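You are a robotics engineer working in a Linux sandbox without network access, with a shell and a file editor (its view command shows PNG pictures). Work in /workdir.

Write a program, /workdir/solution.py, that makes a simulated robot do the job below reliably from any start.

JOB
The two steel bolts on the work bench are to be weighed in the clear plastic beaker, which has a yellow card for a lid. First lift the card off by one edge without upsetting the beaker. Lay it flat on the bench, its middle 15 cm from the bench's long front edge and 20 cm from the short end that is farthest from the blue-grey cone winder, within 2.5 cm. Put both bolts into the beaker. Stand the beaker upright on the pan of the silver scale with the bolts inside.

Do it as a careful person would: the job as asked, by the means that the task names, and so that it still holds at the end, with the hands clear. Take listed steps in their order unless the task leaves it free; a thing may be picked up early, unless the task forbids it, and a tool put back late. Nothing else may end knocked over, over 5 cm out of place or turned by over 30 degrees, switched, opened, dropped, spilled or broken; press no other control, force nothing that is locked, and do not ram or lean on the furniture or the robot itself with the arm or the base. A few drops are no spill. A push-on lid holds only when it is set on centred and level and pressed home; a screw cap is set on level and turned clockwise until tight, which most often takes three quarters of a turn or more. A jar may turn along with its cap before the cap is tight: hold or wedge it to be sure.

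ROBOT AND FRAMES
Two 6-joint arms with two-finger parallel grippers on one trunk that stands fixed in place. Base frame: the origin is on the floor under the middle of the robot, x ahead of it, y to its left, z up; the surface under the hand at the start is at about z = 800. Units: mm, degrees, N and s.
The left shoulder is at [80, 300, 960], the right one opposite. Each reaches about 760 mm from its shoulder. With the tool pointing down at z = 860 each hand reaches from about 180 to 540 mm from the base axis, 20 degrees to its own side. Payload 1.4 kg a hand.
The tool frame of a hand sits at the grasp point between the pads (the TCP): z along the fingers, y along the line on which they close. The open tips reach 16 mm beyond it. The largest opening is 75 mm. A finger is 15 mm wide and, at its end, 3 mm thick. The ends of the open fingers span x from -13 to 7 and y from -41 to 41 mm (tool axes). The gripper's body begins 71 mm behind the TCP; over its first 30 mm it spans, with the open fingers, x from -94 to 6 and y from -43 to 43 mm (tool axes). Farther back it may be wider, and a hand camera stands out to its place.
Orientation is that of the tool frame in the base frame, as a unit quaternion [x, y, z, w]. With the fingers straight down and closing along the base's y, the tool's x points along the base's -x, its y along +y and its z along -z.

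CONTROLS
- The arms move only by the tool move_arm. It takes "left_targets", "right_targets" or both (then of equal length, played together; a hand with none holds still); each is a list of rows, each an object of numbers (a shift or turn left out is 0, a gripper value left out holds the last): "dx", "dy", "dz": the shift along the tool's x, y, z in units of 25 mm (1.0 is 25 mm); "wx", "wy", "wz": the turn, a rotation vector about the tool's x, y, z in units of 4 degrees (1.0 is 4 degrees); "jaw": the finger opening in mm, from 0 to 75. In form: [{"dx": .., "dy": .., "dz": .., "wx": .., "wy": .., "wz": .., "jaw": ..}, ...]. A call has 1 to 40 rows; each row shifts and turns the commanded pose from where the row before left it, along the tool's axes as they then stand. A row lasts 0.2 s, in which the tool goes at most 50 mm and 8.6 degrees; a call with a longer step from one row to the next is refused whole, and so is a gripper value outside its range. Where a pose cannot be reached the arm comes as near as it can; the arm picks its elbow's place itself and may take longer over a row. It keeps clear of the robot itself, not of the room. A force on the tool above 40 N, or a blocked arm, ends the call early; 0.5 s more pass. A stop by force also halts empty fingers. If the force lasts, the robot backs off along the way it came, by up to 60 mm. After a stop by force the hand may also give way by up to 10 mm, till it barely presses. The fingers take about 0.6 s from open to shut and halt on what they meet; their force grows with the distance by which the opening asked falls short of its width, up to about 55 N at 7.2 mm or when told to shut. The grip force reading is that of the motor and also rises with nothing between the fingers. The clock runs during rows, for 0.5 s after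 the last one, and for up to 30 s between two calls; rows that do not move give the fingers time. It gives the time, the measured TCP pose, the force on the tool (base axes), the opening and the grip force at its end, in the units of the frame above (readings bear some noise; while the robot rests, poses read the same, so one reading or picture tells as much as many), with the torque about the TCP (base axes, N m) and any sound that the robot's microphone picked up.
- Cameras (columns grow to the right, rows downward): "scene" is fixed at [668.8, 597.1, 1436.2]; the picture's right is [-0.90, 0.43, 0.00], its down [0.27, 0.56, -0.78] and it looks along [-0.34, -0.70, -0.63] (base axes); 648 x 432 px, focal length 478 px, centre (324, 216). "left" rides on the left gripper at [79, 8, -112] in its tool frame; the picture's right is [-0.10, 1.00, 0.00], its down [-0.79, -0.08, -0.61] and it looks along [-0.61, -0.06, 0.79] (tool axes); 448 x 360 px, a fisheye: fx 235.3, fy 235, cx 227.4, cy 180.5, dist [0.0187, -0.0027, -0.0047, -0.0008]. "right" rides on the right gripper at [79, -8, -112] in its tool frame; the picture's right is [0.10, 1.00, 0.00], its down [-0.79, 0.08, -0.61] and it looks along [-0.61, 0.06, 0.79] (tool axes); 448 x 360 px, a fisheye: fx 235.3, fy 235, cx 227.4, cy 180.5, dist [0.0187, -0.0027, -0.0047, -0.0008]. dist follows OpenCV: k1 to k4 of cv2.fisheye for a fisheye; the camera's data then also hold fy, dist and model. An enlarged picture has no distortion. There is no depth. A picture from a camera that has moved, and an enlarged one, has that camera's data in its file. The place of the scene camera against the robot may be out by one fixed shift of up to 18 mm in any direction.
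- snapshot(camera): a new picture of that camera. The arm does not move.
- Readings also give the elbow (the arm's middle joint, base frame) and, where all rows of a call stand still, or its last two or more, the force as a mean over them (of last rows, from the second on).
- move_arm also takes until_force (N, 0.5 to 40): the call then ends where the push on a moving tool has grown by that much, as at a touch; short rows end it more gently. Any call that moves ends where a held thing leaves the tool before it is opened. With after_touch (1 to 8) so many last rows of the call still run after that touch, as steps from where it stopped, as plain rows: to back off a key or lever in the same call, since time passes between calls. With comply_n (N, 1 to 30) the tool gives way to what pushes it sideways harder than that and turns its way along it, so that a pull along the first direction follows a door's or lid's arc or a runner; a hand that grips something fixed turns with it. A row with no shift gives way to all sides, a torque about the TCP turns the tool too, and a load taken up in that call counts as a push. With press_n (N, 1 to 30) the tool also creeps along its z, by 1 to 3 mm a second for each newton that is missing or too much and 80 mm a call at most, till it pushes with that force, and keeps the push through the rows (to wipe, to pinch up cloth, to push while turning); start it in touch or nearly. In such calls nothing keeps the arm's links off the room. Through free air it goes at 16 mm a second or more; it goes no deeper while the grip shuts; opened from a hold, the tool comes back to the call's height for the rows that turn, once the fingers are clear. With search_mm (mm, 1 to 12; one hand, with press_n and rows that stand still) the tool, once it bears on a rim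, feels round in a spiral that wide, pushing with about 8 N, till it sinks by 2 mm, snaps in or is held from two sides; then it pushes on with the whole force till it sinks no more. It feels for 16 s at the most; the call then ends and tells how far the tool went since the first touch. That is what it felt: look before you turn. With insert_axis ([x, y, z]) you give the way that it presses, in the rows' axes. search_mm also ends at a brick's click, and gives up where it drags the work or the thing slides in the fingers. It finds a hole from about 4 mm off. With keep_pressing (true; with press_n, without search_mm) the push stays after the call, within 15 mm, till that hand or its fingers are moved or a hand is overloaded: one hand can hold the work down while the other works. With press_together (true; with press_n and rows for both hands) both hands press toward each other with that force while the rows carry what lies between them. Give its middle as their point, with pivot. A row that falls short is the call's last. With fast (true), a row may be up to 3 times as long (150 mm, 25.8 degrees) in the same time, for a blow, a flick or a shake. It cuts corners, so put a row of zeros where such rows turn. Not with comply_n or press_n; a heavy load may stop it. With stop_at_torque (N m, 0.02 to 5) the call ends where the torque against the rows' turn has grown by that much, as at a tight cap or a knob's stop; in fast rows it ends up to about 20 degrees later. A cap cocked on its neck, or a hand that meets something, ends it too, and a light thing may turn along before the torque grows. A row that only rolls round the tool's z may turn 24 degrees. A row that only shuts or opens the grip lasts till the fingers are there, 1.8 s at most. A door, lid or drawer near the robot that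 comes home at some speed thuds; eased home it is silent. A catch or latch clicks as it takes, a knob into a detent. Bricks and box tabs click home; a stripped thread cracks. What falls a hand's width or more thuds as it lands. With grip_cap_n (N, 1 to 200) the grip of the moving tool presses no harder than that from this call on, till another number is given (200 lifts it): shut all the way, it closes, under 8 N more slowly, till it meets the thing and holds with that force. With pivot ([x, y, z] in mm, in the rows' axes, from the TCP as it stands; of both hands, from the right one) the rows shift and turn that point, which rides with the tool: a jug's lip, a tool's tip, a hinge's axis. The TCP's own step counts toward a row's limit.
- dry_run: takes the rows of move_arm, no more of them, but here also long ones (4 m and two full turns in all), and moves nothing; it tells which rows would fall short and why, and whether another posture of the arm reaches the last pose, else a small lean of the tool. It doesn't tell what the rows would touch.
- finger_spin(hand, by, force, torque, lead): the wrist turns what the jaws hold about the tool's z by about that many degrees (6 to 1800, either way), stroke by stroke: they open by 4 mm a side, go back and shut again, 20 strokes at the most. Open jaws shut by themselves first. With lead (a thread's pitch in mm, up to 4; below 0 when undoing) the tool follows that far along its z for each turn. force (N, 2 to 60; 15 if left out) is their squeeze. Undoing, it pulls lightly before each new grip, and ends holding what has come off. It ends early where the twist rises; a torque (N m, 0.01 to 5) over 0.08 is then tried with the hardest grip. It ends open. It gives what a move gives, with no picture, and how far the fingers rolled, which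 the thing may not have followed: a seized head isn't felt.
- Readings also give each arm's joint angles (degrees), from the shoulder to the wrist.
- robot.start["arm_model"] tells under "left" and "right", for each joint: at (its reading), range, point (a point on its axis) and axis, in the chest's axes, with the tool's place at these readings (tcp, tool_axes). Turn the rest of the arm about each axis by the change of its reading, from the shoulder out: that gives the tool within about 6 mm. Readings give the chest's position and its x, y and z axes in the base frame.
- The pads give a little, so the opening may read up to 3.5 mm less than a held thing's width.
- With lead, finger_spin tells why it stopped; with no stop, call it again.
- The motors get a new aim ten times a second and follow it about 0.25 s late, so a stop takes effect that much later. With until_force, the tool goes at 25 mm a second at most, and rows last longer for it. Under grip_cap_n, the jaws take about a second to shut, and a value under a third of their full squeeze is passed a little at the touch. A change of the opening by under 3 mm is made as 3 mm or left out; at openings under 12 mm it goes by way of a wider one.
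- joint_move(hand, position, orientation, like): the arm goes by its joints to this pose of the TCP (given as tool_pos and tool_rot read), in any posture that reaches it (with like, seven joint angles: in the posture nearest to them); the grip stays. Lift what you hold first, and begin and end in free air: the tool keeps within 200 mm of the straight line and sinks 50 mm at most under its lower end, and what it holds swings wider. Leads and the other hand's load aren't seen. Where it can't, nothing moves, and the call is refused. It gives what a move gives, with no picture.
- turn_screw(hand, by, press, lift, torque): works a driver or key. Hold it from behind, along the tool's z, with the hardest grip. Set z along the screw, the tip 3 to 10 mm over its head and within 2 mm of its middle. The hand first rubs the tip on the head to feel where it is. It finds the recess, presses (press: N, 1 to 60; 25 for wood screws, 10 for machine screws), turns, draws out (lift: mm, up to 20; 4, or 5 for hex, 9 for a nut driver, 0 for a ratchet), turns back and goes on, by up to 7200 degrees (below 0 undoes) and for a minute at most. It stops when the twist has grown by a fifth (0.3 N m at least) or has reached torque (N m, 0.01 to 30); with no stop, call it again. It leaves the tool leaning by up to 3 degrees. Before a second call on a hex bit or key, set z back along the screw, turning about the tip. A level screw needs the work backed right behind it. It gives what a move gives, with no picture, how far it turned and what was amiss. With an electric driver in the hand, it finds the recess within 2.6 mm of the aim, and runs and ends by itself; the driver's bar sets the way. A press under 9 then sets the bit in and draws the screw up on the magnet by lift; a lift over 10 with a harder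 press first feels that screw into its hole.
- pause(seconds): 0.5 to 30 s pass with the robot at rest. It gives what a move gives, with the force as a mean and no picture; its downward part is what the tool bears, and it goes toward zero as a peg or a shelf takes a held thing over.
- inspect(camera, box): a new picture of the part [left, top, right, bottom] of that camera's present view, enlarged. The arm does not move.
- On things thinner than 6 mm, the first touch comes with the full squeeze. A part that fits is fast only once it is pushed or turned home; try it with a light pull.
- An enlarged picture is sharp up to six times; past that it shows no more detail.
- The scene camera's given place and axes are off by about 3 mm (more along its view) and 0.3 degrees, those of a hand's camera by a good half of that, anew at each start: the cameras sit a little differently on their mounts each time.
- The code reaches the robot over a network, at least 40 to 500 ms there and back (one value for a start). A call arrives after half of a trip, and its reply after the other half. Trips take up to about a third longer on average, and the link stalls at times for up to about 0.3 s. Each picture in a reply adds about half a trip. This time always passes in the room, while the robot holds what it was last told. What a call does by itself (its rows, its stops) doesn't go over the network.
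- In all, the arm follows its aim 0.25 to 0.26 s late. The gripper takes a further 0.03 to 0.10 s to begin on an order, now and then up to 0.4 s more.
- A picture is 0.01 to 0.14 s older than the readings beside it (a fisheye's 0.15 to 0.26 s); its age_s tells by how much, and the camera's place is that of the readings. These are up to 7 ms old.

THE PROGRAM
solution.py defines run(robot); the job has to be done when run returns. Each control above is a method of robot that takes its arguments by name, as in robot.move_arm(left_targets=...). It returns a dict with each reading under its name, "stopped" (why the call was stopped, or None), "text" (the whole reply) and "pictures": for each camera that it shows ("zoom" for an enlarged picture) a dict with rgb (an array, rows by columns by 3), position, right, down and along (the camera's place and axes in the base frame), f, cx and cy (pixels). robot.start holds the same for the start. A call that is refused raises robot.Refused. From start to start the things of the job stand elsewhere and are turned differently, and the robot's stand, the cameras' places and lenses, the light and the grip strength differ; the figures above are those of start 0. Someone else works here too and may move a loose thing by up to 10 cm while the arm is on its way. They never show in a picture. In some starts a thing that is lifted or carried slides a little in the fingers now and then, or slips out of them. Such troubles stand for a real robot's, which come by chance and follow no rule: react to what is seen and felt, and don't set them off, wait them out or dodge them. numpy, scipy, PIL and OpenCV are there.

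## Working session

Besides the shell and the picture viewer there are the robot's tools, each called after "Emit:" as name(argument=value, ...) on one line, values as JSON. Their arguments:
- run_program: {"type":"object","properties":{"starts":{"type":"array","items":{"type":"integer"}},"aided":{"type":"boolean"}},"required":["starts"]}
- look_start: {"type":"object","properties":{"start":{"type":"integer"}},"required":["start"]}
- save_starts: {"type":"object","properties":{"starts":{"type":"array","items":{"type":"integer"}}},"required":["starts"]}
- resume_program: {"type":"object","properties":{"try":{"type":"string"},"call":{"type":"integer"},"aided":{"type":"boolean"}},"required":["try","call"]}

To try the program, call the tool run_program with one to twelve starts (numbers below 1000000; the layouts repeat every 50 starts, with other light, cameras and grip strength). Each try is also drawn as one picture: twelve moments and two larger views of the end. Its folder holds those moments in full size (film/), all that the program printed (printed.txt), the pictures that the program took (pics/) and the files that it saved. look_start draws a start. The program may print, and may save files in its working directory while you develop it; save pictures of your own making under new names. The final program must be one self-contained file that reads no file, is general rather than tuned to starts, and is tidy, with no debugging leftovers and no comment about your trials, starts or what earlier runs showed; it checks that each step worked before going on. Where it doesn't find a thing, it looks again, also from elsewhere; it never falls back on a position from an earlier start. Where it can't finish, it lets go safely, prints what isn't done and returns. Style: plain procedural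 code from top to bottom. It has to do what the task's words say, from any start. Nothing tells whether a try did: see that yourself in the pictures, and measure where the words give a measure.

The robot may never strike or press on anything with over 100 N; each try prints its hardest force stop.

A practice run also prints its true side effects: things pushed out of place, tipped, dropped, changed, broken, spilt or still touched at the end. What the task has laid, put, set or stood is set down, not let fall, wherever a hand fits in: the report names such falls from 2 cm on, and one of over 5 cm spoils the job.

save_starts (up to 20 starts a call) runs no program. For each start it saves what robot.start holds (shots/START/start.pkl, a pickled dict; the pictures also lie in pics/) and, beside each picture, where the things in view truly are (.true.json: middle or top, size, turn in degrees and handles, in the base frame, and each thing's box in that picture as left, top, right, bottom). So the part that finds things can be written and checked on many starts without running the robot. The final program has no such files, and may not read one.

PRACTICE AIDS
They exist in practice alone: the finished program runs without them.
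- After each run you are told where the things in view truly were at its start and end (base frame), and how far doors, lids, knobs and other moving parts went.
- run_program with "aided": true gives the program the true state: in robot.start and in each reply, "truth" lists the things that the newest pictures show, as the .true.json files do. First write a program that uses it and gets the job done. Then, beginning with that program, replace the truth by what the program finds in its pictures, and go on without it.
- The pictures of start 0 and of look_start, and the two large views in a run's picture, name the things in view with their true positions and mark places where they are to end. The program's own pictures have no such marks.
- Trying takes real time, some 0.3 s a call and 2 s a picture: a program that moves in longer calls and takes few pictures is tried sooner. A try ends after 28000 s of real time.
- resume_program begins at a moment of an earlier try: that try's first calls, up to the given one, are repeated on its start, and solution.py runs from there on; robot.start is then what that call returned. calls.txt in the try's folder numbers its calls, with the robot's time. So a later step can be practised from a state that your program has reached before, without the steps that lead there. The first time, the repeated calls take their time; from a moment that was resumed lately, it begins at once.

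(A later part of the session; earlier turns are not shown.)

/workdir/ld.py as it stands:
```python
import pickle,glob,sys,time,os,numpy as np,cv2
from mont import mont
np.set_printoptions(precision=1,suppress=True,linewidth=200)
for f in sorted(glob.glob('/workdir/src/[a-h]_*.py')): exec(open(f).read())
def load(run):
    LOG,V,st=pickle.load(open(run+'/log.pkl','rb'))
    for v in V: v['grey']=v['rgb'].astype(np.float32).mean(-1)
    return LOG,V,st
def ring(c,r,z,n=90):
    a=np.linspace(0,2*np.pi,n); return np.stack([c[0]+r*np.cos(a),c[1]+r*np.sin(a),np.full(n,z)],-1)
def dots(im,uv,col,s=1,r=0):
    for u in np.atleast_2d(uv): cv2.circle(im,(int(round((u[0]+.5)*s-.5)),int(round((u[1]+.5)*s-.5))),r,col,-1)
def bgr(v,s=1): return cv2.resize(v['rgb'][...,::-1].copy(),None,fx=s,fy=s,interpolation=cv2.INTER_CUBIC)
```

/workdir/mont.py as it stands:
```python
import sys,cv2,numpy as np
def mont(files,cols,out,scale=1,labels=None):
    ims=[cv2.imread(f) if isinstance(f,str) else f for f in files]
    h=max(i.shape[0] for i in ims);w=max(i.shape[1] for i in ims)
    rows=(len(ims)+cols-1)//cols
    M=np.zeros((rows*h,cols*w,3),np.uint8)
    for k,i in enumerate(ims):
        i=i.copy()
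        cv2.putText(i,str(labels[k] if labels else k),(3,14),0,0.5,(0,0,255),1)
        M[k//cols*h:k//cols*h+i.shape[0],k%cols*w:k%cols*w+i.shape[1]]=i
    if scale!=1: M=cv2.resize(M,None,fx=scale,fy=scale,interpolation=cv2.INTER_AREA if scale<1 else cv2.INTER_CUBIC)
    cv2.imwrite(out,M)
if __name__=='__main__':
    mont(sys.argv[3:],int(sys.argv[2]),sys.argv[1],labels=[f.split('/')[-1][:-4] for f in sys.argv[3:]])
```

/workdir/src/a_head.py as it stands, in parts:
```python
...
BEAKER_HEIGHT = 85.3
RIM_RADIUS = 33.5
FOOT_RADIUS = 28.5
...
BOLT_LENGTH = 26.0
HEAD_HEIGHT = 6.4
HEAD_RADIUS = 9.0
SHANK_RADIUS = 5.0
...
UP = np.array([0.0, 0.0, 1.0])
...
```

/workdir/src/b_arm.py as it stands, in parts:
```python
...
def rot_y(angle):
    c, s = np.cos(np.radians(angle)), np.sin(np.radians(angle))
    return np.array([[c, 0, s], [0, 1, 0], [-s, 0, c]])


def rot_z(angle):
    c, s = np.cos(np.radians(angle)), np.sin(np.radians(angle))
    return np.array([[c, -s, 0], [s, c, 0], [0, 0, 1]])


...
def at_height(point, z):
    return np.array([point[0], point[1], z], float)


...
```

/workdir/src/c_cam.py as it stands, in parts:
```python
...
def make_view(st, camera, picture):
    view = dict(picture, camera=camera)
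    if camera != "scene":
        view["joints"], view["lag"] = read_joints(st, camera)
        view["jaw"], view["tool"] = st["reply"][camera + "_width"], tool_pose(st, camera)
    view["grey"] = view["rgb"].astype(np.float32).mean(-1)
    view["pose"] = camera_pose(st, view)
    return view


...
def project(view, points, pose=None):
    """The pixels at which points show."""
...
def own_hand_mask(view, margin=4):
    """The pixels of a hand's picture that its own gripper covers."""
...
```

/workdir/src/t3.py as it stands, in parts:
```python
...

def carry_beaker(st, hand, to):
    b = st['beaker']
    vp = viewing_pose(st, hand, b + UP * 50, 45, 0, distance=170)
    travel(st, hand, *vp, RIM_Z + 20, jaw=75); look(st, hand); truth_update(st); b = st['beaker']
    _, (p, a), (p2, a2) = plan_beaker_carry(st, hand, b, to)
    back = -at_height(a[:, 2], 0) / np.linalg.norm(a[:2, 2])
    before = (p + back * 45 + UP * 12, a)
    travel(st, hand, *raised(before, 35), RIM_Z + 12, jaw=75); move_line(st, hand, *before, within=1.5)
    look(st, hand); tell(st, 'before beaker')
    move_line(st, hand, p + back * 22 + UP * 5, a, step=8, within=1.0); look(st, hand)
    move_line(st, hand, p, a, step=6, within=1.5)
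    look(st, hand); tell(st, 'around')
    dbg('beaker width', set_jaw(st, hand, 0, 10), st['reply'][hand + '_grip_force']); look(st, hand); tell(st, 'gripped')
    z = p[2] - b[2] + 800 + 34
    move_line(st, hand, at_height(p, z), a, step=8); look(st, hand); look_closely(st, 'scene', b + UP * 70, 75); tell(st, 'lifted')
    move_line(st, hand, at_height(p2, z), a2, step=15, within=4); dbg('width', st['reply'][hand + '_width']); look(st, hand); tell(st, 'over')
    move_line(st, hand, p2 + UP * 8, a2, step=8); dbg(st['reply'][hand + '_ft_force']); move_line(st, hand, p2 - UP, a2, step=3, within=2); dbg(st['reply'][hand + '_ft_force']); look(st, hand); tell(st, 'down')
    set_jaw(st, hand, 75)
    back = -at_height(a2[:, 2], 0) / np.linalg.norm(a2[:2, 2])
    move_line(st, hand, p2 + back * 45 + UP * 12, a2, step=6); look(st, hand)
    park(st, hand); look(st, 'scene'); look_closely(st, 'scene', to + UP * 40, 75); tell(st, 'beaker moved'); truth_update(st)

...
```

View /workdir/v/a.png

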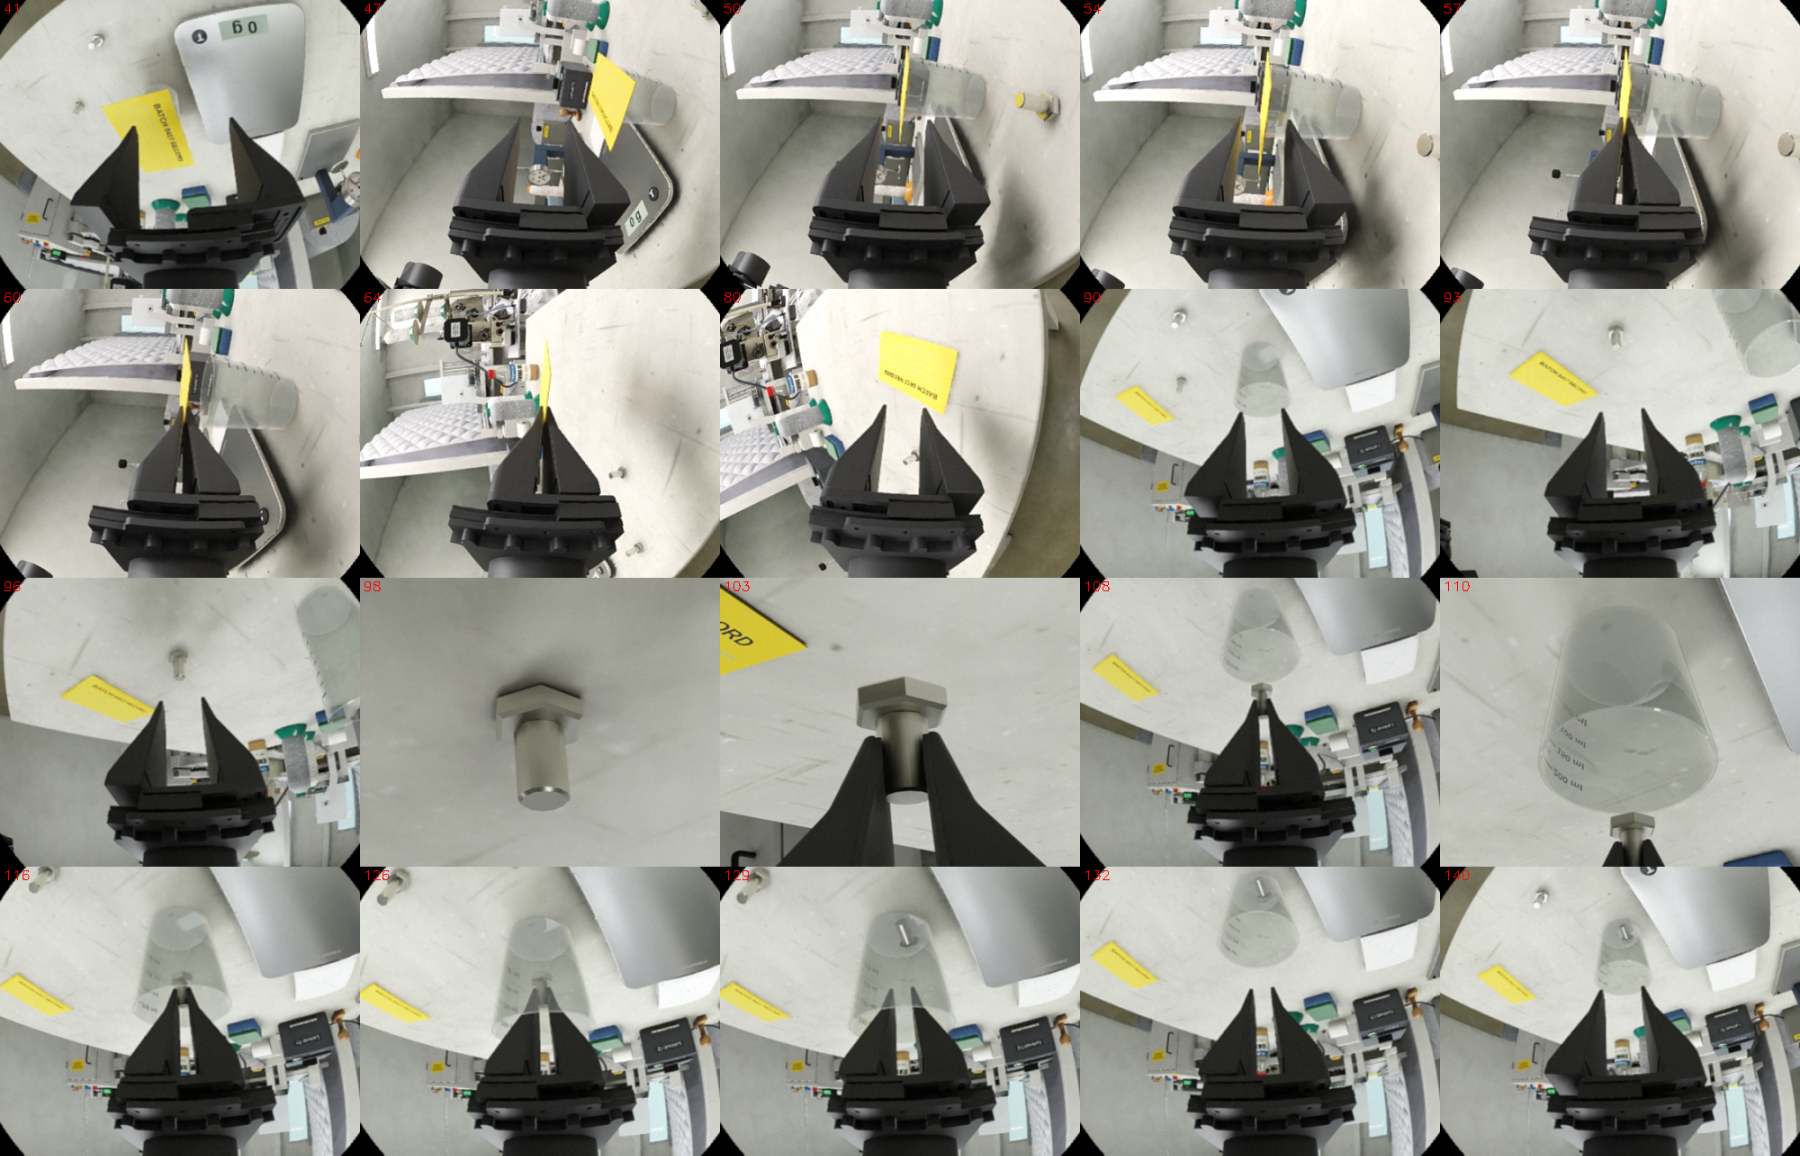

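```bash
cd /workdir; cat >> ld.py <<'EOF'
def runs(*pats): return sorted([r for p in pats for r in glob.glob('/workdir/runs/'+p)],key=lambda r:(r.split('/')[-1][:3],int(r.split('start')[-1])))
def crop(v,p,rad,size=150):
    c=project(v,p); h=v['f']*rad/np.linalg.norm(p-v['pose'][0]); s=size/(2*h)
    M=np.array([[s,0,size/2-s*c[0]],[0,s,size/2-s*c[1]]]); return cv2.warpAffine(v['rgb'][...,::-1].copy(),M,(size,size),flags=cv2.INTER_CUBIC),M
def T(v,st,name): return [dict(t,centre=np.array(t['centre'])+st['off']) for t in v['truth'][name]]
EOF
python3 - <<'EOF'
from ld import *
rows=[]
for run in runs('009_*','010_start[15]','012_*'):
    LOG,V,st=load(run); ims=[]
    Z=[v for v in V if v['camera']=='scene' and v['by'][:2]==['look_closely','run']]
    b=T(Z[0],st,'steel bolt')
    ims+=[crop(Z[k],b[k]['centre'],30)[0] for k in (0,1)]
    full=[v for v in V if v['camera']=='scene' and v['by'][0]=='look' and v['call']>Z[0]['call']][0]
    ims.append(crop(full,b[0]['centre'],30)[0])
    HZ=[v for v in V if v['camera']!='scene' and v['by'][0]=='look_closely']
    for k in (0,3):
        v=HZ[k]; ims.append(cv2.resize(bgr(v),(150,150),interpolation=cv2.INTER_AREA))
    for k in (2,5):
        v=HZ[k]; ims.append(crop(v,T(v,st,'measuring beaker')[0]['centre']+UP*20,60)[0])
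    for v in (Z[5],Z[7]): ims.append(crop(v,T(v,st,'measuring beaker')[0]['centre'],62)[0])
    v=V[-1]; ims.append(crop(v,T(v,st,'measuring beaker')[0]['centre'],62)[0])
    rows+=ims
mont(rows,10,'v/a.png',labels=['']*200,scale=0.95)
EOF
```

```text
(no output)
```

View /workdir/v/a.png

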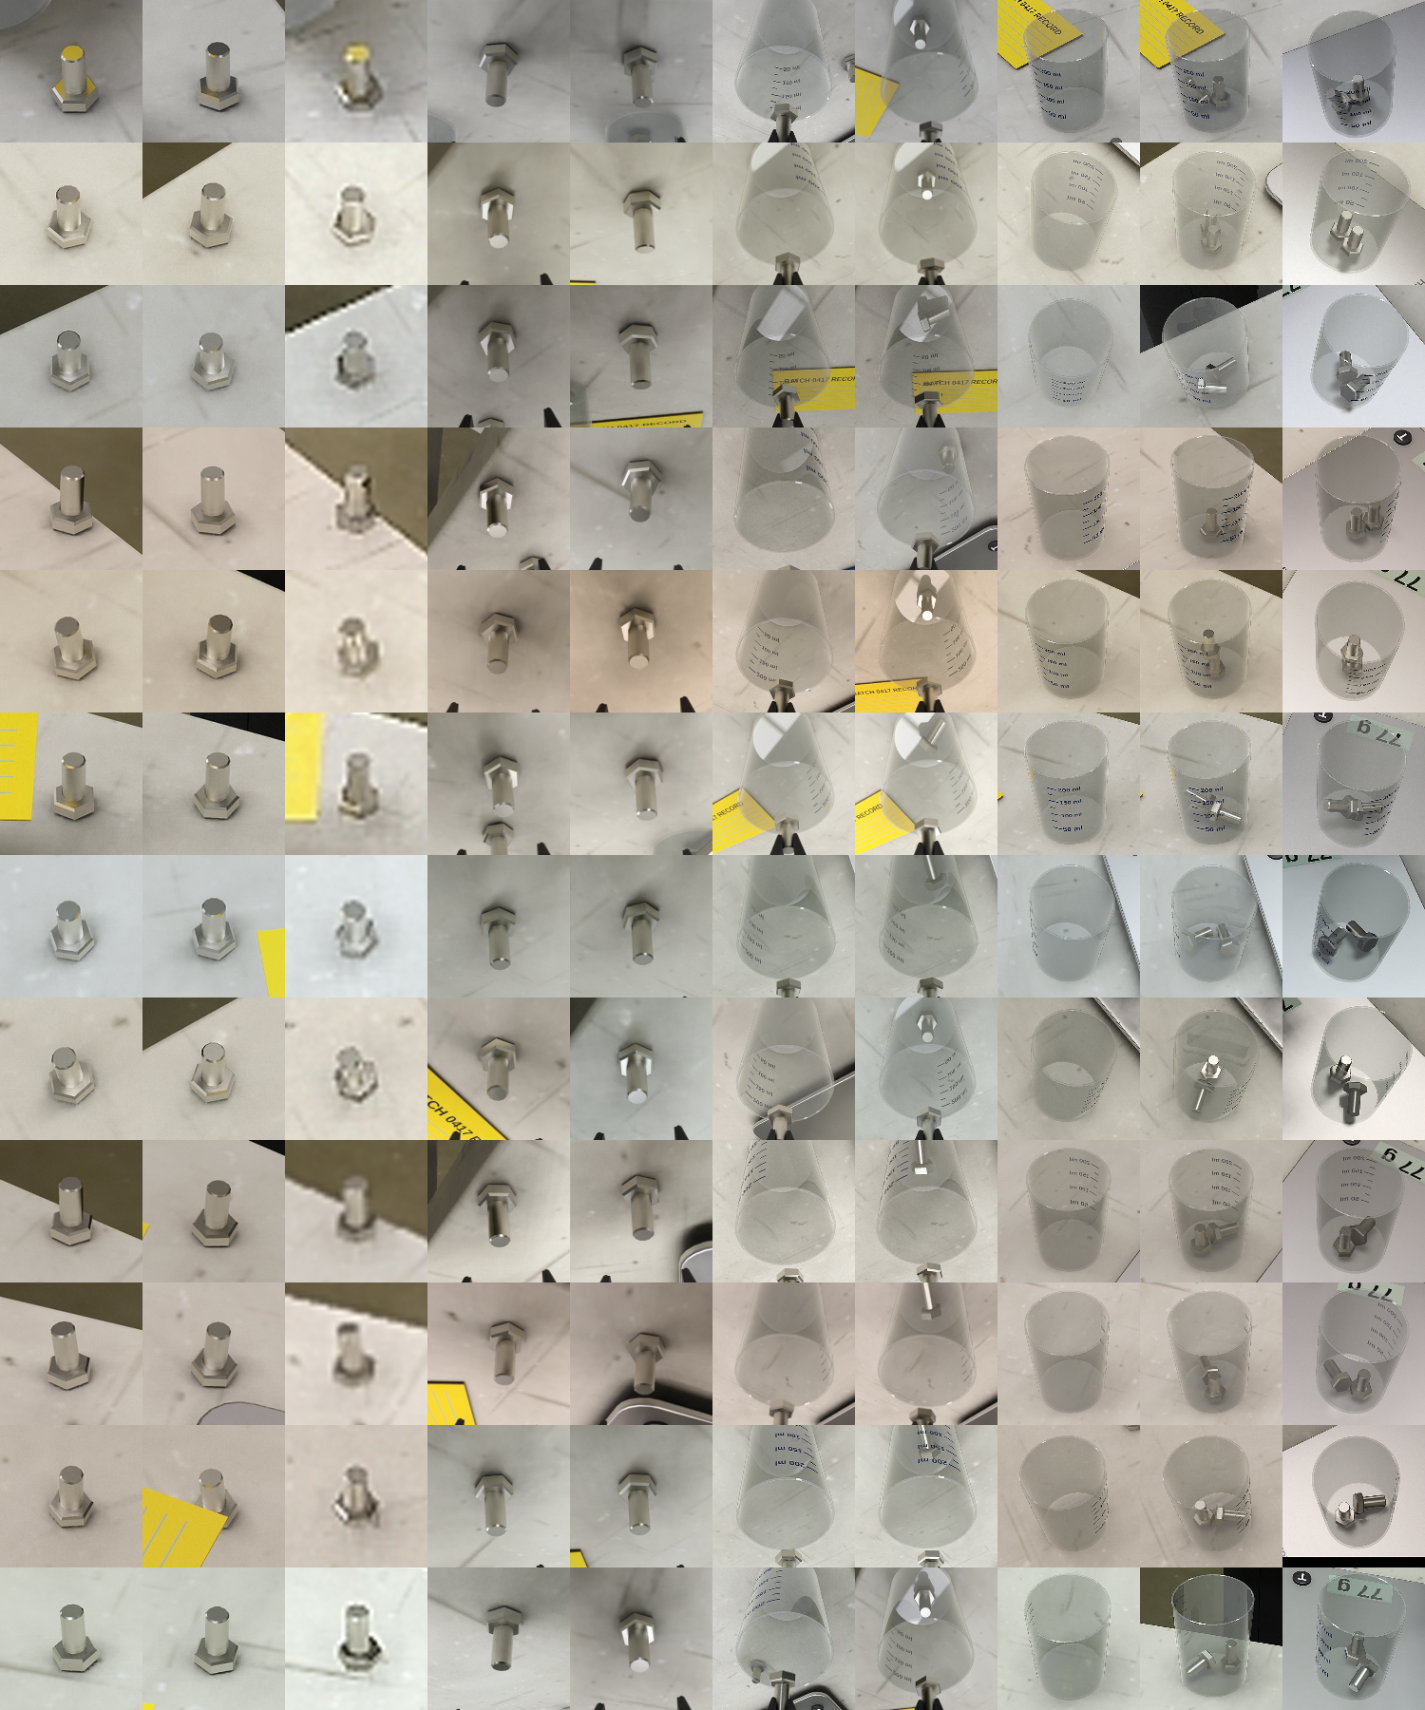

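```bash
cd /workdir; cat > src/e_shapes.py <<'EOF'
# ---------------------------------------------------------------- matching outlines to pictures

def edge_field(view, spread):
    """The edges' directions as doubled angles, spread over some pixels; faint edges count less."""
    if "edges" not in view:
        shade = cv2.GaussianBlur(np.log(view["grey"] + 30), (0, 0), 1.1 if view["zoomed"] else 0.6)
        dx, dy = cv2.Sobel(shade, -1, 1, 0), cv2.Sobel(shade, -1, 0, 1)
        power = dx * dx + dy * dy
        power += 5 * np.median(power[view["grey"] > np.median(view["grey"])]) + 1e-4
        view["edges"] = np.dstack([dy * dy - dx * dx, -2 * dx * dy]) / power[..., None]
        view["edges"][own_hand_mask(view)] = 0
    return cv2.GaussianBlur(view["edges"], (0, 0), max(spread, 0.3))


def match(view, field, strokes, places):
    """How well (0 to 1) an outline, given as short strokes, lies on edges at each of the places."""
    scores = []
    for part in np.array_split(places, len(places) // 2000 + 1):
        ends = project(view, part[:, None, None] + strokes).astype(np.float32)
        dx, dy = np.moveaxis(ends[:, :, 1] - ends[:, :, 0], -1, 0)
        length = np.hypot(dx, dy) + 1e-6
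        found = cv2.remap(field, ends.mean(2), None, cv2.INTER_LINEAR)
        along = (found[..., 0] * (dx * dx - dy * dy) + found[..., 1] * 2 * dx * dy) / length
        scores.append(along.sum(1) / length.sum(1))
    return np.concatenate(scores)


def grid_round(middle, reach, step):
    line = np.arange(-np.ceil(reach / step), np.ceil(reach / step) + 1) * step
    shifts = np.array([(x, y, 0) for x in line for y in line if np.hypot(x, y) < reach + step])
    return middle + shifts


def fit_outline(views, outline, place, reach, step, turns=(0.0,)):
    """(score, place, turn) at which outline(eye, turn) fits the views best, coarse to fine."""
    place, turn_step = np.asarray(place, float), np.ptp(turns[:2])
    while True:
        places = grid_round(place, reach, step)
        scores = np.zeros((len(turns), len(places)))
        for view in views:
            eye = view["pose"][0] - place
            field = edge_field(view, 0.5 * step * view["f"] / np.linalg.norm(eye))
            scores += [match(view, field, outline(eye, turn), places) for turn in turns]
        row, column = np.unravel_index(scores.argmax(), scores.shape)
        place, turn = places[column], turns[row]
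        if step < 0.3:
            return scores.max() / len(views), place, turn
        reach, step, turn_step = 2 * step, step / 2, turn_step / 2
        turns = turn + turn_step * np.array([-1, 0, 1] if turn_step else [0])


def chain(corners, length):
    """Strokes of about this length from corner to corner."""
    strokes = []
    for a, b in zip(corners, corners[1:]):
        points = np.linspace(a, b, int(np.linalg.norm(b - a) / length) + 2)
        strokes += zip(points, points[1:])
    return np.array(strokes)


def ring_corners(radius, z, sides):
    angles = np.linspace(0, 2 * np.pi, sides + 1)
    return np.stack([radius * np.cos(angles), radius * np.sin(angles), np.full(sides + 1, z)], -1)


def flank_strokes(eye, low, high, length):
    """The two flanks of a round body between two rings (radius, z), as seen from the eye."""
    radius = low[0] + (high[0] - low[0]) * (eye[2] - low[1]) / (high[1] - low[1])
    if np.hypot(*eye[:2]) <= radius:
        return np.zeros((0, 2, 3))
    toward, half = np.arctan2(eye[1], eye[0]), np.arccos(radius / np.hypot(*eye[:2]))
    return np.vstack([chain(np.array([[r * np.cos(a), r * np.sin(a), z] for r, z in (low, high)]), length)
                      for a in (toward - half, toward + half)])


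def bolt_strokes(eye):
    """The edges of a bolt that stands on its head which can be seen from the eye."""
    under, over = (ring_corners(HEAD_CORNER, z, 6) for z in (0.0, HEAD_HEIGHT))
    strokes = np.vstack([chain(under, 3), chain(over, 3), chain(ring_corners(4.6, BOLT_LENGTH, 12), 3),
                         flank_strokes(eye, (SHANK_RADIUS, HEAD_HEIGHT), (SHANK_RADIUS, BOLT_LENGTH), 2)]
                        + [chain(np.array(pair), 4) for pair in zip(under[1:], over[1:])])
    sight = strokes.mean(1)[:, None] + np.arange(1, 30)[:, None] * eye / np.linalg.norm(eye)
    radius, z = np.hypot(sight[..., 0], sight[..., 1]), sight[..., 2]
    solid = np.where(z < HEAD_HEIGHT - 0.1, 8.3, SHANK_RADIUS - 0.5)
    return strokes[~((radius < solid) & (z > 0.1) & (z < BOLT_LENGTH - 0.1)).any(1)]


def standing_bolt(eye, turn):
    return bolt_strokes(eye @ rot_z(turn)) @ rot_z(turn).T


def lying_bolt(eye, turn):
    """A bolt on its side, its shank toward the turn; its place is on the bench under its middle."""
    axes = rot_z(turn) @ rot_y(102) @ rot_z(30)
    head = np.array([0, 0, 7.0]) - axes[:, 2] * BOLT_LENGTH / 2
    return head + bolt_strokes((eye - head) @ axes) @ axes.T


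def beaker_outline(eye, _):
    rim, floor = ring_corners(RIM_RADIUS + 0.7, BEAKER_HEIGHT, 60), ring_corners(FOOT_RADIUS, 4.0, 30)
    return np.vstack([chain(rim, 9), chain(floor, 9),
                      flank_strokes(eye, (FOOT_RADIUS + 1, 4.0), (RIM_RADIUS + 1, BEAKER_HEIGHT), 4)])


EOF
python3 - <<'EOF'
s=open('/workdir/src/a_head.py').read()
s=s.replace("HEAD_RADIUS = 9.0","HEAD_CORNER = 9.7")
open('/workdir/src/a_head.py','w').write(s)
s=open('/workdir/src/c_cam.py').read()
s=s.replace('''    view = dict(picture, camera=camera)
''','''    view = dict(picture, camera=camera, zoomed=picture["f"] > 1.3 * st["lenses"].get(camera, picture)["f"])
''')
open('/workdir/src/c_cam.py','w').write(s)
s=open('/workdir/ld.py').read()
s=s.replace("    for v in V: v['grey']=v['rgb'].astype(np.float32).mean(-1)","    for v in V:\n        v['grey']=v['rgb'].astype(np.float32).mean(-1); v['zoomed']='look_closely' in v['by'][:2]; v.pop('edges',None)")
s+='''def draw(im,v,S,M=None,col=(0,0,255)):
    e=project(v,S)
    if M is not None: e=e@M[:,:2].T+M[:,2]
    for a,b in e: cv2.line(im,tuple((a*16).astype(int).tolist()),tuple(((a*.4+b*.6)*16).astype(int).tolist()),col,1,cv2.LINE_AA,4)
    return im
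'''
open('/workdir/ld.py','w').write(s)
EOF
cat > b1.py <<'EOF'
from ld import *
ims=[]
for run in runs('009_*','010_start[15]','012_*'):
    LOG,V,st=load(run); o=''
    Z=[v for v in V if v['camera']=='scene' and v['by'][:2]==['look_closely','run']]
    HZ=[v for v in V if v['camera']!='scene' and v['by'][0]=='look_closely']
    for k,v in enumerate((Z[0],Z[1],HZ[0],HZ[3])):
        b=min(T(v,st,'steel bolt'),key=lambda t:np.linalg.norm(project(v,t['centre'])-np.array(v['rgb'].shape[1::-1])/2))
        p0=at_height(b['centre'],800); t=time.time()
        s,p,y=fit_outline([v],standing_bolt,p0+[5,-4,0],14,1.5,np.arange(0,60,15.))
        s2,p2,y2=fit_outline([v],lying_bolt,p0+[5,-4,0],20,2,np.arange(0,360,15.))
        s3=fit_outline([v],standing_bolt,p0+[28,28,0],10,1.5,np.arange(0,60,15.))[0]
        o+=' | %.2f %.2f %.2f %s'%(s,s2,s3,(p-p0)[:2])
        im,M=crop(v,b['centre'],22,200); ims.append(draw(im,v,p+standing_bolt(v['pose'][0]-p,y),M))
    print(run[-7:],o,'%.1f'%(time.time()-t))
mont(ims[:24],8,'v/a.png')
EOF
python3 b1.py
```

```text
_start0  | 0.57 0.26 0.06 [0.7 3.3] | 0.70 0.25 0.12 [-1.4  0.7] | 0.60 0.25 0.18 [-2.3 -1. ] | 0.61 0.25 0.05 [-0.8  1.2] 0.2
_start2  | 0.64 0.45 0.08 [-0.8 -1. ] | 0.69 0.35 0.13 [-1.  -0.4] | 0.70 0.33 0.06 [-1.  -1.8] | 0.68 0.38 0.06 [ 1.1 -1.6] 0.2
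_start1  | 0.64 0.34 0.06 [ 0.1 -1.2] | 0.59 0.35 0.09 [-0.8 -0.4] | 0.55 0.32 0.04 [-5.1  1.8] | 0.63 0.29 0.04 [-4.4  2.2] 0.2
_start5  | 0.66 0.28 0.09 [-0.2  0.1] | 0.68 0.26 0.11 [0.7 0.1] | 0.62 0.30 0.06 [ 0.9 -3.2] | 0.55 0.29 0.08 [-4.9 -3.6] 0.2
_start3  | 0.69 0.42 0.08 [1.4 1.1] | 0.71 0.39 0.13 [-0.1  1.8] | 0.59 0.34 0.09 [0.3 1.1] | 0.60 0.34 0.06 [-2.7 -0.2] 0.2
_start4  | 0.65 0.27 0.12 [-0.1  1.1] | 0.63 0.34 0.11 [-0.1  1.4] | 0.59 0.38 0.06 [-0.2  0.5] | 0.64 0.36 0.06 [ 0.5 -0.1] 0.2
_start6  | 0.71 0.36 0.09 [ 0.3 -0.6] | 0.64 0.38 0.25 [-0.4 -0.4] | 0.62 0.32 0.03 [ 1.6 -2.3] | 0.66 0.33 0.05 [-0.8  0.1] 0.3
_start7  | 0.66 0.30 0.17 [ 0.5 -1.6] | 0.67 0.31 0.06 [-0.1 -0.6] | 0.60 0.34 0.15 [-0.2 -1.6] | 0.63 0.38 0.07 [-0.6 -1. ] 0.3
_start8  | 0.75 0.32 0.11 [-0.8 -0.8] | 0.73 0.35 0.10 [-0.4  0.7] | 0.59 0.26 0.07 [ 1.8 -5.1] | 0.63 0.26 0.12 [-0.1 -0.8] 0.2
_start9  | 0.71 0.31 0.17 [ 0.7 -1.9] | 0.70 0.37 0.23 [-0.8  0.3] | 0.67 0.34 0.13 [-4.   2.2] | 0.52 0.30 0.12 [2.2 3.5] 0.2
start10  | 0.64 0.48 0.09 [-0.6 -1.2] | 0.43 0.29 0.08 [-0.1 -0.1] | 0.65 0.32 0.06 [-1.  -1.2] | 0.69 0.32 0.08 [-0.6 -0.8] 0.3
start11  | 0.66 0.34 0.13 [-1.4  0.5] | 0.72 0.33 0.11 [-0.4  1.2] | 0.63 0.29 0.18 [-4.4 -2.5] | 0.70 0.35 0.06 [-1.4 -1.6] 0.2
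```

View /workdir/v/a.png

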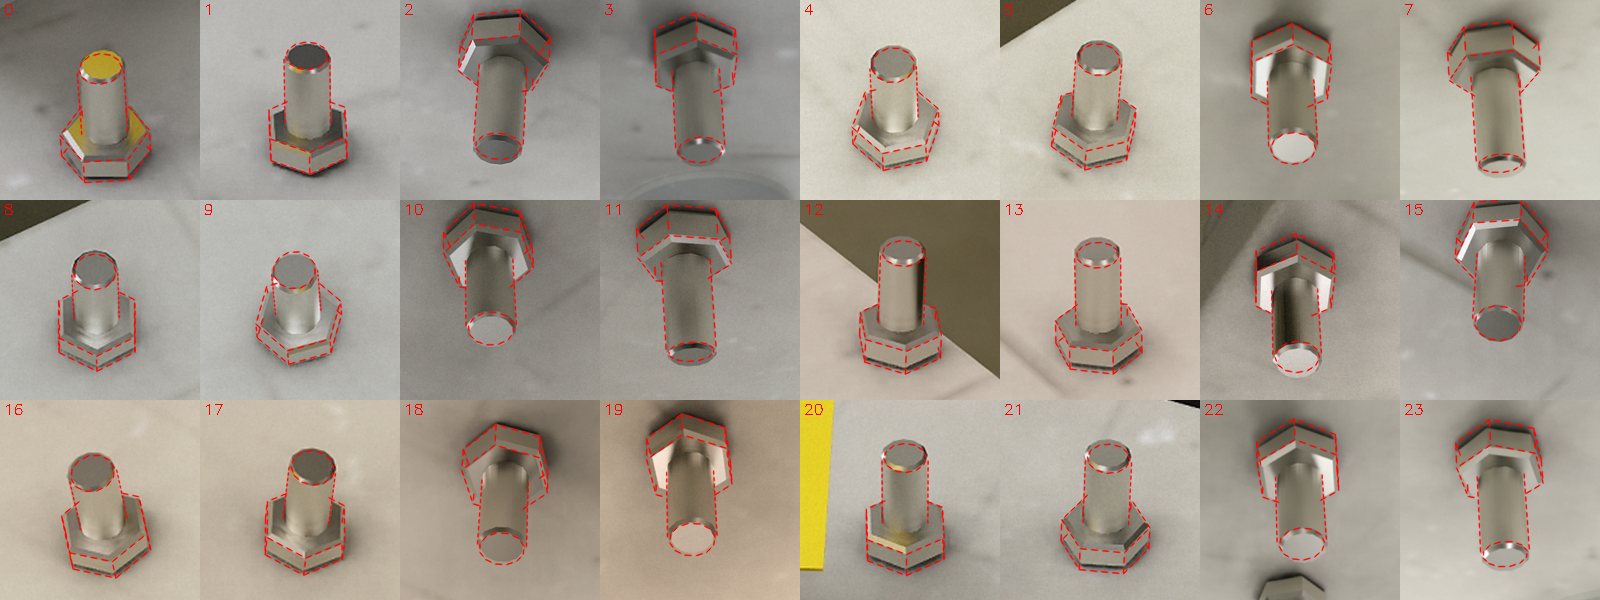

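```bash
cd /workdir; cat > b2.py <<'EOF'
from ld import *
D=[]
for run in runs('009_*','010_start[15]','012_*'):
    LOG,V,st=load(run)
    Z=[v for v in V if v['camera']=='scene' and v['by'][:2]==['look_closely','run']]
    HZ=[v for v in V if v['camera']!='scene' and v['by'][0]=='look_closely']
    C=[v for v in V if v['camera']!='scene' and v['by'][:2]==['look','carry_beaker']][-9:]
    for v in (Z[5],Z[7],V[-1],HZ[2],HZ[5],C[0],C[1]):
        D.append((run[-7:],v,T(v,st,'measuring beaker')[0]['centre']-UP*43))
ims=[];o='';t=time.time();fits=[]
for k,(run,v,p0) in enumerate(D):
    s,p,_=fit_outline([v],beaker_outline,p0+[9,-7,0],30,3); fits.append(p)
    o+=' | %.2f %4.1f %4.1f'%(s,*(p-p0)[:2])
    if k%7==6: print(run,o); o=''
    im,M=crop(v,p0+UP*48,65,230); ims.append(draw(im,v,p+beaker_outline(v['pose'][0]-p,0),M))
print((time.time()-t)/len(D))
mont(ims[:21],7,'v/a.png')
# radial profiles
for name,f,vals in (('rim r',lambda e,x:chain(ring_corners(x,BEAKER_HEIGHT,60),9),np.arange(32,37,.5)),('flank',lambda e,x:flank_strokes(e,(FOOT_RADIUS+x,4.),(RIM_RADIUS+x,BEAKER_HEIGHT),4),np.arange(-1.5,3.5,.5)),
   ('floor r',lambda e,x:chain(ring_corners(x,4,60),9),np.arange(26.5,31.5,.5)),('floor z',lambda e,x:chain(ring_corners(28.5,x,60),9),np.arange(-1,9,1.)),('foot r',lambda e,x:chain(ring_corners(x,0,60),9),np.arange(26.5,31.5,.5))):
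  for sel in ((0,1),(3,4)):
    R=np.mean([[match(v,edge_field(v,0),f(v['pose'][0]-p,x),p[None])[0] for x in vals] for k,((run,v,_),p) in enumerate(zip(D,fits)) if k%7 in sel],0)
    print(name,vals[0],vals[-1],(R*100).round().astype(int))
EOF
python3 b2.py
```

```text
_start0  | 0.56  0.6  1.4 | 0.52  1.1  1.8 | 0.66  1.3  6.3 | 0.56 -1.3 -1.4 | 0.63  1.3  1.4 | 0.58  0.2  2.0 | 0.52  5.8 -3.8
_start2  | 0.69  1.1 -1.0 | 0.60  0.0 -1.0 | 0.72  0.8 -1.0 | 0.60 -0.9  1.2 | 0.59 -0.4  1.2 | 0.39  0.9  1.1 | 0.59  2.1  0.1
_start1  | 0.64  0.9 -1.0 | 0.59  0.9 -0.2 | 0.72 -0.2 -0.2 | 0.48 -1.9 -0.4 | 0.49 -0.2 -0.6 | 0.31 -0.4 -1.0 | 0.44  3.0 -5.7
_start5  | 0.63  1.3  0.9 | 0.61 -1.7 -0.4 | 0.69 -0.4  4.1 | 0.54  1.1  0.1 | 0.52 -2.4 -2.7 | 0.32  2.6  1.1 | 0.47  0.6 -1.8
_start3  | 0.66  1.3  0.9 | 0.64  1.3  0.9 | 0.77  3.0  1.2 | 0.64 -0.2  0.5 | 0.51 -0.2  1.1 | 0.45 -1.7 -0.1 | 0.41 -3.4  1.2
_start4  | 0.58  0.9  1.6 | 0.52  0.8 -0.4 | 0.69  2.8  2.8 | 0.67  0.9  1.4 | 0.64  0.2  1.4 | 0.49  0.6  2.2 | 0.49  4.7 -2.7
_start6  | 0.74  1.3  0.1 | 0.71  1.5 -0.4 | 0.80  0.8  0.3 | 0.58  0.6  0.9 | 0.60 -0.8  1.2 | 0.67 -1.9  1.2 | 0.58  2.4 -1.4
_start7  | 0.70  0.6 -1.2 | 0.62  1.9 -1.4 | 0.67  1.7  0.5 | 0.53  0.6  0.5 | 0.60 -0.2  1.1 | 0.54 -0.8 -0.2 | 0.54  1.9 -3.1
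_start8  | 0.67  1.7  0.5 | 0.69  1.1  1.6 | 0.73  1.7  2.2 | 0.53  0.0 -0.8 | 0.52 -1.9  0.3 | 0.46 -0.2 -0.1 | 0.55  2.8 -2.7
_start9  | 0.66  1.7 -0.1 | 0.62  1.9  0.9 | 0.71  0.8  1.8 | 0.59 -0.2 -0.1 | 0.64  0.8  0.5 | 0.67 -1.9  1.8 | 0.56 -3.2  2.6
start10  | 0.63 -0.4  1.4 | 0.54 -0.9  1.8 | 0.80 -2.4  1.6 | 0.61  0.9 -1.4 | 0.64 -0.8 -0.6 | 0.52 -2.6  2.9 | 0.52 -2.4 -0.6
start11  | 0.74  1.5 -0.1 | 0.68 -3.4  0.7 | 0.64  0.6  1.2 | 0.50 -1.9 -2.1 | 0.54  0.4 -2.9 | 0.47 -2.8 -2.9 | 0.61  3.9 -7.6
0.04286098764056251
rim r 32.0 36.5 [18 28 34 46 66 74 66 51 44 38]
rim r 32.0 36.5 [12 21 28 36 55 61 52 42 34 26]
flank -1.5 3.0 [63 67 65 63 60 74 50 40 28  9]
flank -1.5 3.0 [61 63 63 61 59 70 47 30 19 12]
floor r 26.5 31.0 [32 40 43 42 40 35 38 41 41 35]
floor r 26.5 31.0 [37 37 40 42 42 36 33 33 29 24]
floor z -1.0 8.0 [49 52 58 56 47 40 32 27 25 23]
floor z -1.0 8.0 [39 43 46 46 44 42 37 33 30 26]
foot r 26.5 31.0 [40 42 44 49 52 55 54 47 37 26]
foot r 26.5 31.0 [31 34 36 40 43 44 44 39 30 23]
```

View /workdir/v/a.png

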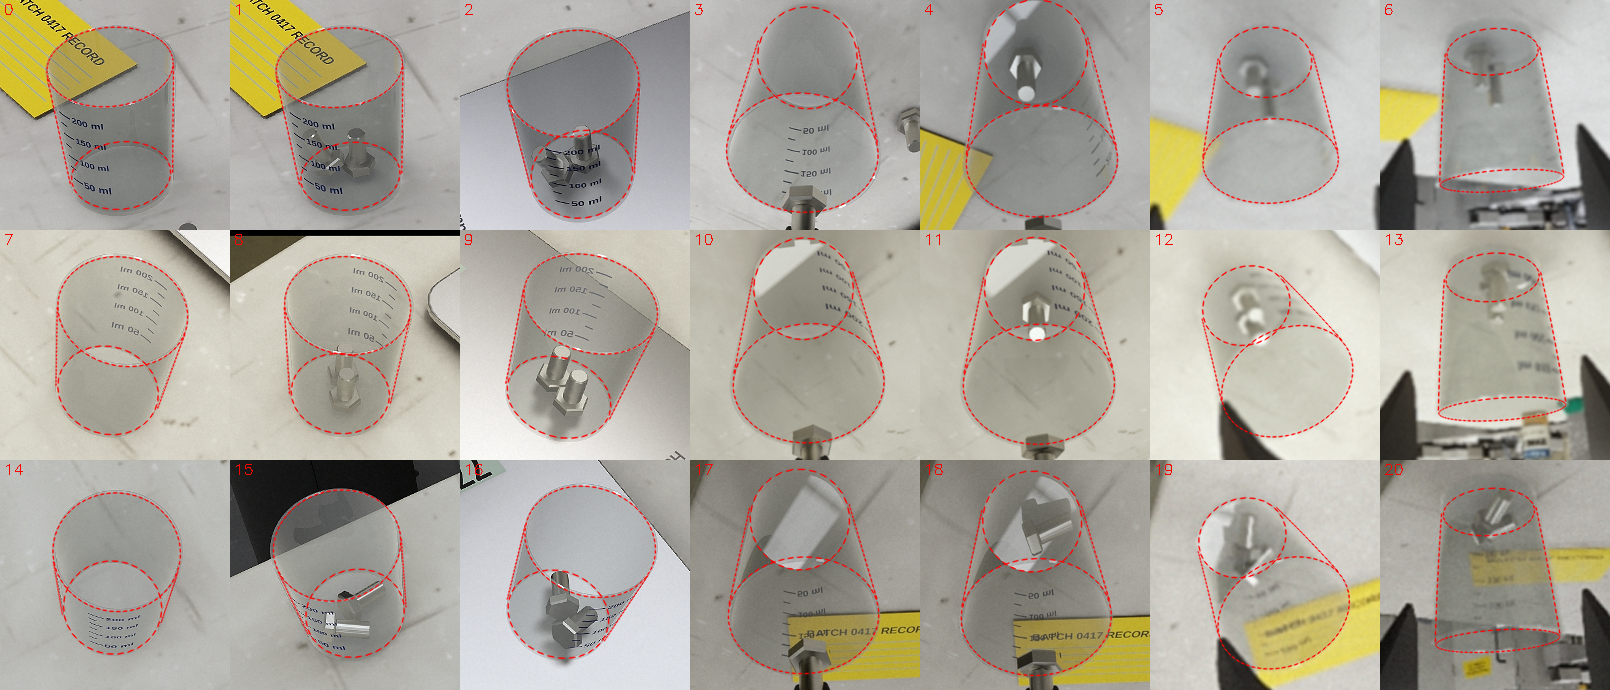

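```bash
cd /workdir; python3 - <<'EOF'
s=open('src/e_shapes.py').read()
old=s[s.index("def grid_round("):s.index("def chain(")]
new='''def grid_round(middle, reach, step, rise=0.0):
    line = np.arange(-np.ceil(reach / step), np.ceil(reach / step) + 1) * step
    shifts = np.stack(np.meshgrid(line, line, line[np.abs(line) <= rise]), -1).reshape(-1, 3)
    return middle + shifts[np.linalg.norm(shifts, axis=1) < reach + step]


def fit_outline(views, outline, place, reach, step, turns=(0.0,), rise=0.0):
    """(score, place, turn) at which outline(eye, turn) fits the views best, coarse to fine.

    It is sought within the reach of the place, and within the rise of its height.
    """
    place, turn_step = np.asarray(place, float), np.ptp(turns[:2])
    while True:
        places = grid_round(place, reach, step, rise)
        scores = np.zeros((len(turns), len(places)))
        for view in views:
            eye = view["pose"][0] - place
            field = edge_field(view, 0.5 * step * view["f"] / np.linalg.norm(eye))
            scores += [match(view, field, outline(eye, turn), places) for turn in turns]
        row, column = np.unravel_index(scores.argmax(), scores.shape)
        place, turn = places[column], turns[row]
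        if step < 0.3:
            return scores.max() / len(views), place, turn
        reach, step, turn_step = 2 * step, step / 2, turn_step / 2
        turns = turn + turn_step * np.array([-1, 0, 1] if turn_step else [0])


'''
s=s.replace(old,new); open('src/e_shapes.py','w').write(s)
EOF
cat > b3.py <<'EOF'
from ld import *
D=[];B=[]
for run in runs('009_*','010_start[15]','012_*'):
    LOG,V,st=load(run)
    HZ=[v for v in V if v['camera']!='scene' and v['by'][0]=='look_closely']
    C=[v for v in V if v['camera']!='scene' and v['by'][:2]==['look','carry_beaker']][-9:]
    for v in (HZ[2],HZ[5],C[1]): D.append((run[-7:],v,T(v,st,'measuring beaker')[0]['centre']-UP*43))
    for v in (HZ[0],HZ[3]):
        b=min(T(v,st,'steel bolt'),key=lambda t:np.linalg.norm(project(v,t['centre'])-np.array(v['rgb'].shape[1::-1])/2)); B.append((v,at_height(b['centre'],800)))
def mk(x):
    def f(eye,_):
        return np.vstack([chain(ring_corners(x[0],BEAKER_HEIGHT,60),9),chain(ring_corners(x[1],x[2],30),9),flank_strokes(eye,(x[3],4.),(x[4],BEAKER_HEIGHT),4)])
    return f
x=np.array([34.3,28.5,2.5,29.6,34.6])
for it in range(3):
    F=[fit_outline([v],mk(x),p0,9,1.5,rise=9) for _,v,p0 in D]; E=[edge_field(v,0) for _,v,_ in D]
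    sc=lambda x:np.mean([match(v,e,mk(x)(v['pose'][0]-f[1],0),f[1][None])[0] for (_,v,_),f,e in zip(D,F,E)])
    for j in range(5):
        c=x[j]+np.arange(-4,5)*.25; x[j]=c[np.argmax([sc(np.r_[x[:j],a,x[j+1:]]) for a in c])]
    print(x.round(2).tolist(),sc(x))
for k in range(0,len(D),3): print(D[k][0],*['%.2f %s'%(F[j][0],F[j][1]-D[j][2]) for j in range(k,k+3)])
EOF
python3 b3.py
```

```text
[34.3, 28.5, 2.0, 29.35, 34.6] 0.63952005
[34.3, 28.5, 1.75, 29.1, 34.6] 0.6470649
[34.3, 28.5, 1.75, 29.1, 34.6] 0.65107375
_start0 0.66 [-3.4 -2.1  3.6] 0.64 [1.9 1.3 0.9] 0.64 [ 2.4 -1.9 -0.9]
_start2 0.68 [-3.4  2.1  4.1] 0.72 [-2.8  2.2  4.5] 0.57 [ 8.2 -2.2 -2.1]
_start1 0.51 [ 0.  -3.2 -2.2] 0.55 [ 0.9 -2.8 -1.1] 0.45 [ 5.2 -9.  -1.7]
_start5 0.70 [-2.8  1.1  3.2] 0.62 [-3.  -3.2  1.3] 0.56 [ 4.7 -5.6 -2.2]
_start3 0.67 [-0.6  0.   0.8] 0.61 [-1.9  2.1  2.6] 0.56 [ 2.4 -4.1 -3.2]
_start4 0.71 [-0.2  2.2  1.7] 0.70 [-0.2  1.7  0.9] 0.65 [11.2 -8.6 -3.8]
_start6 0.75 [-1.7  1.9  3. ] 0.74 [-2.4  1.9  2.6] 0.60 [ 9.6 -6.  -2.8]
_start7 0.68 [-1.1 -0.4  1.7] 0.71 [-1.9  1.3  2.8] 0.61 [ 7.1 -6.8 -2.4]
_start8 0.74 [-2.1  1.5  3. ] 0.69 [-3.   1.1  3. ] 0.58 [ 5.8 -5.2 -1.1]
_start9 0.74 [-3.4 -1.1  4.5] 0.77 [-3.  -0.9  4.3] 0.64 [ 4.3 -2.4 -2.6]
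start10 0.77 [-1.1  1.3  3.4] 0.77 [-2.4  1.9  3.2] 0.61 [ 2.8 -4.7 -2.2]
start11 0.61 [-2.6 -2.6  1.1] 0.63 [-1.3 -0.4  3.4] 0.60 [ 4.9 -8.4 -0.2]
```

```bash
cd /workdir; cat > s1.py <<'EOF'
from ld import *
ims=[]
for run in runs('009_*','010_start[15]','012_start[34678]','012_start10'):
    LOG,V,st=load(run)
    Z=[v for v in V if v['camera']=='scene' and v['by'][:2]==['look_closely','run']]
    L=[v for v in V if v['camera']=='left' and v['by'][:2]==['look','run']][0]
    c=at_height(T(L,st,'bench scale')[0]['centre'],818)
    X,Y=np.meshgrid(np.arange(-130,130.),np.arange(-105,105.)); P=c+np.stack([X,Y,0*X],-1)
    for v in (Z[2],L):
        im=cv2.remap(v['rgb'][...,::-1].copy(),project(v,P).astype(np.float32),None,cv2.INTER_LINEAR)
        for x in (-110,110):
            for y in (-85,85): cv2.circle(im,(x+130,y+105),1,(0,0,255),-1)
        ims.append(im)
mont(ims[:18],6,'v/a.png')
EOF
python3 s1.py
```

```text
(no output)
```

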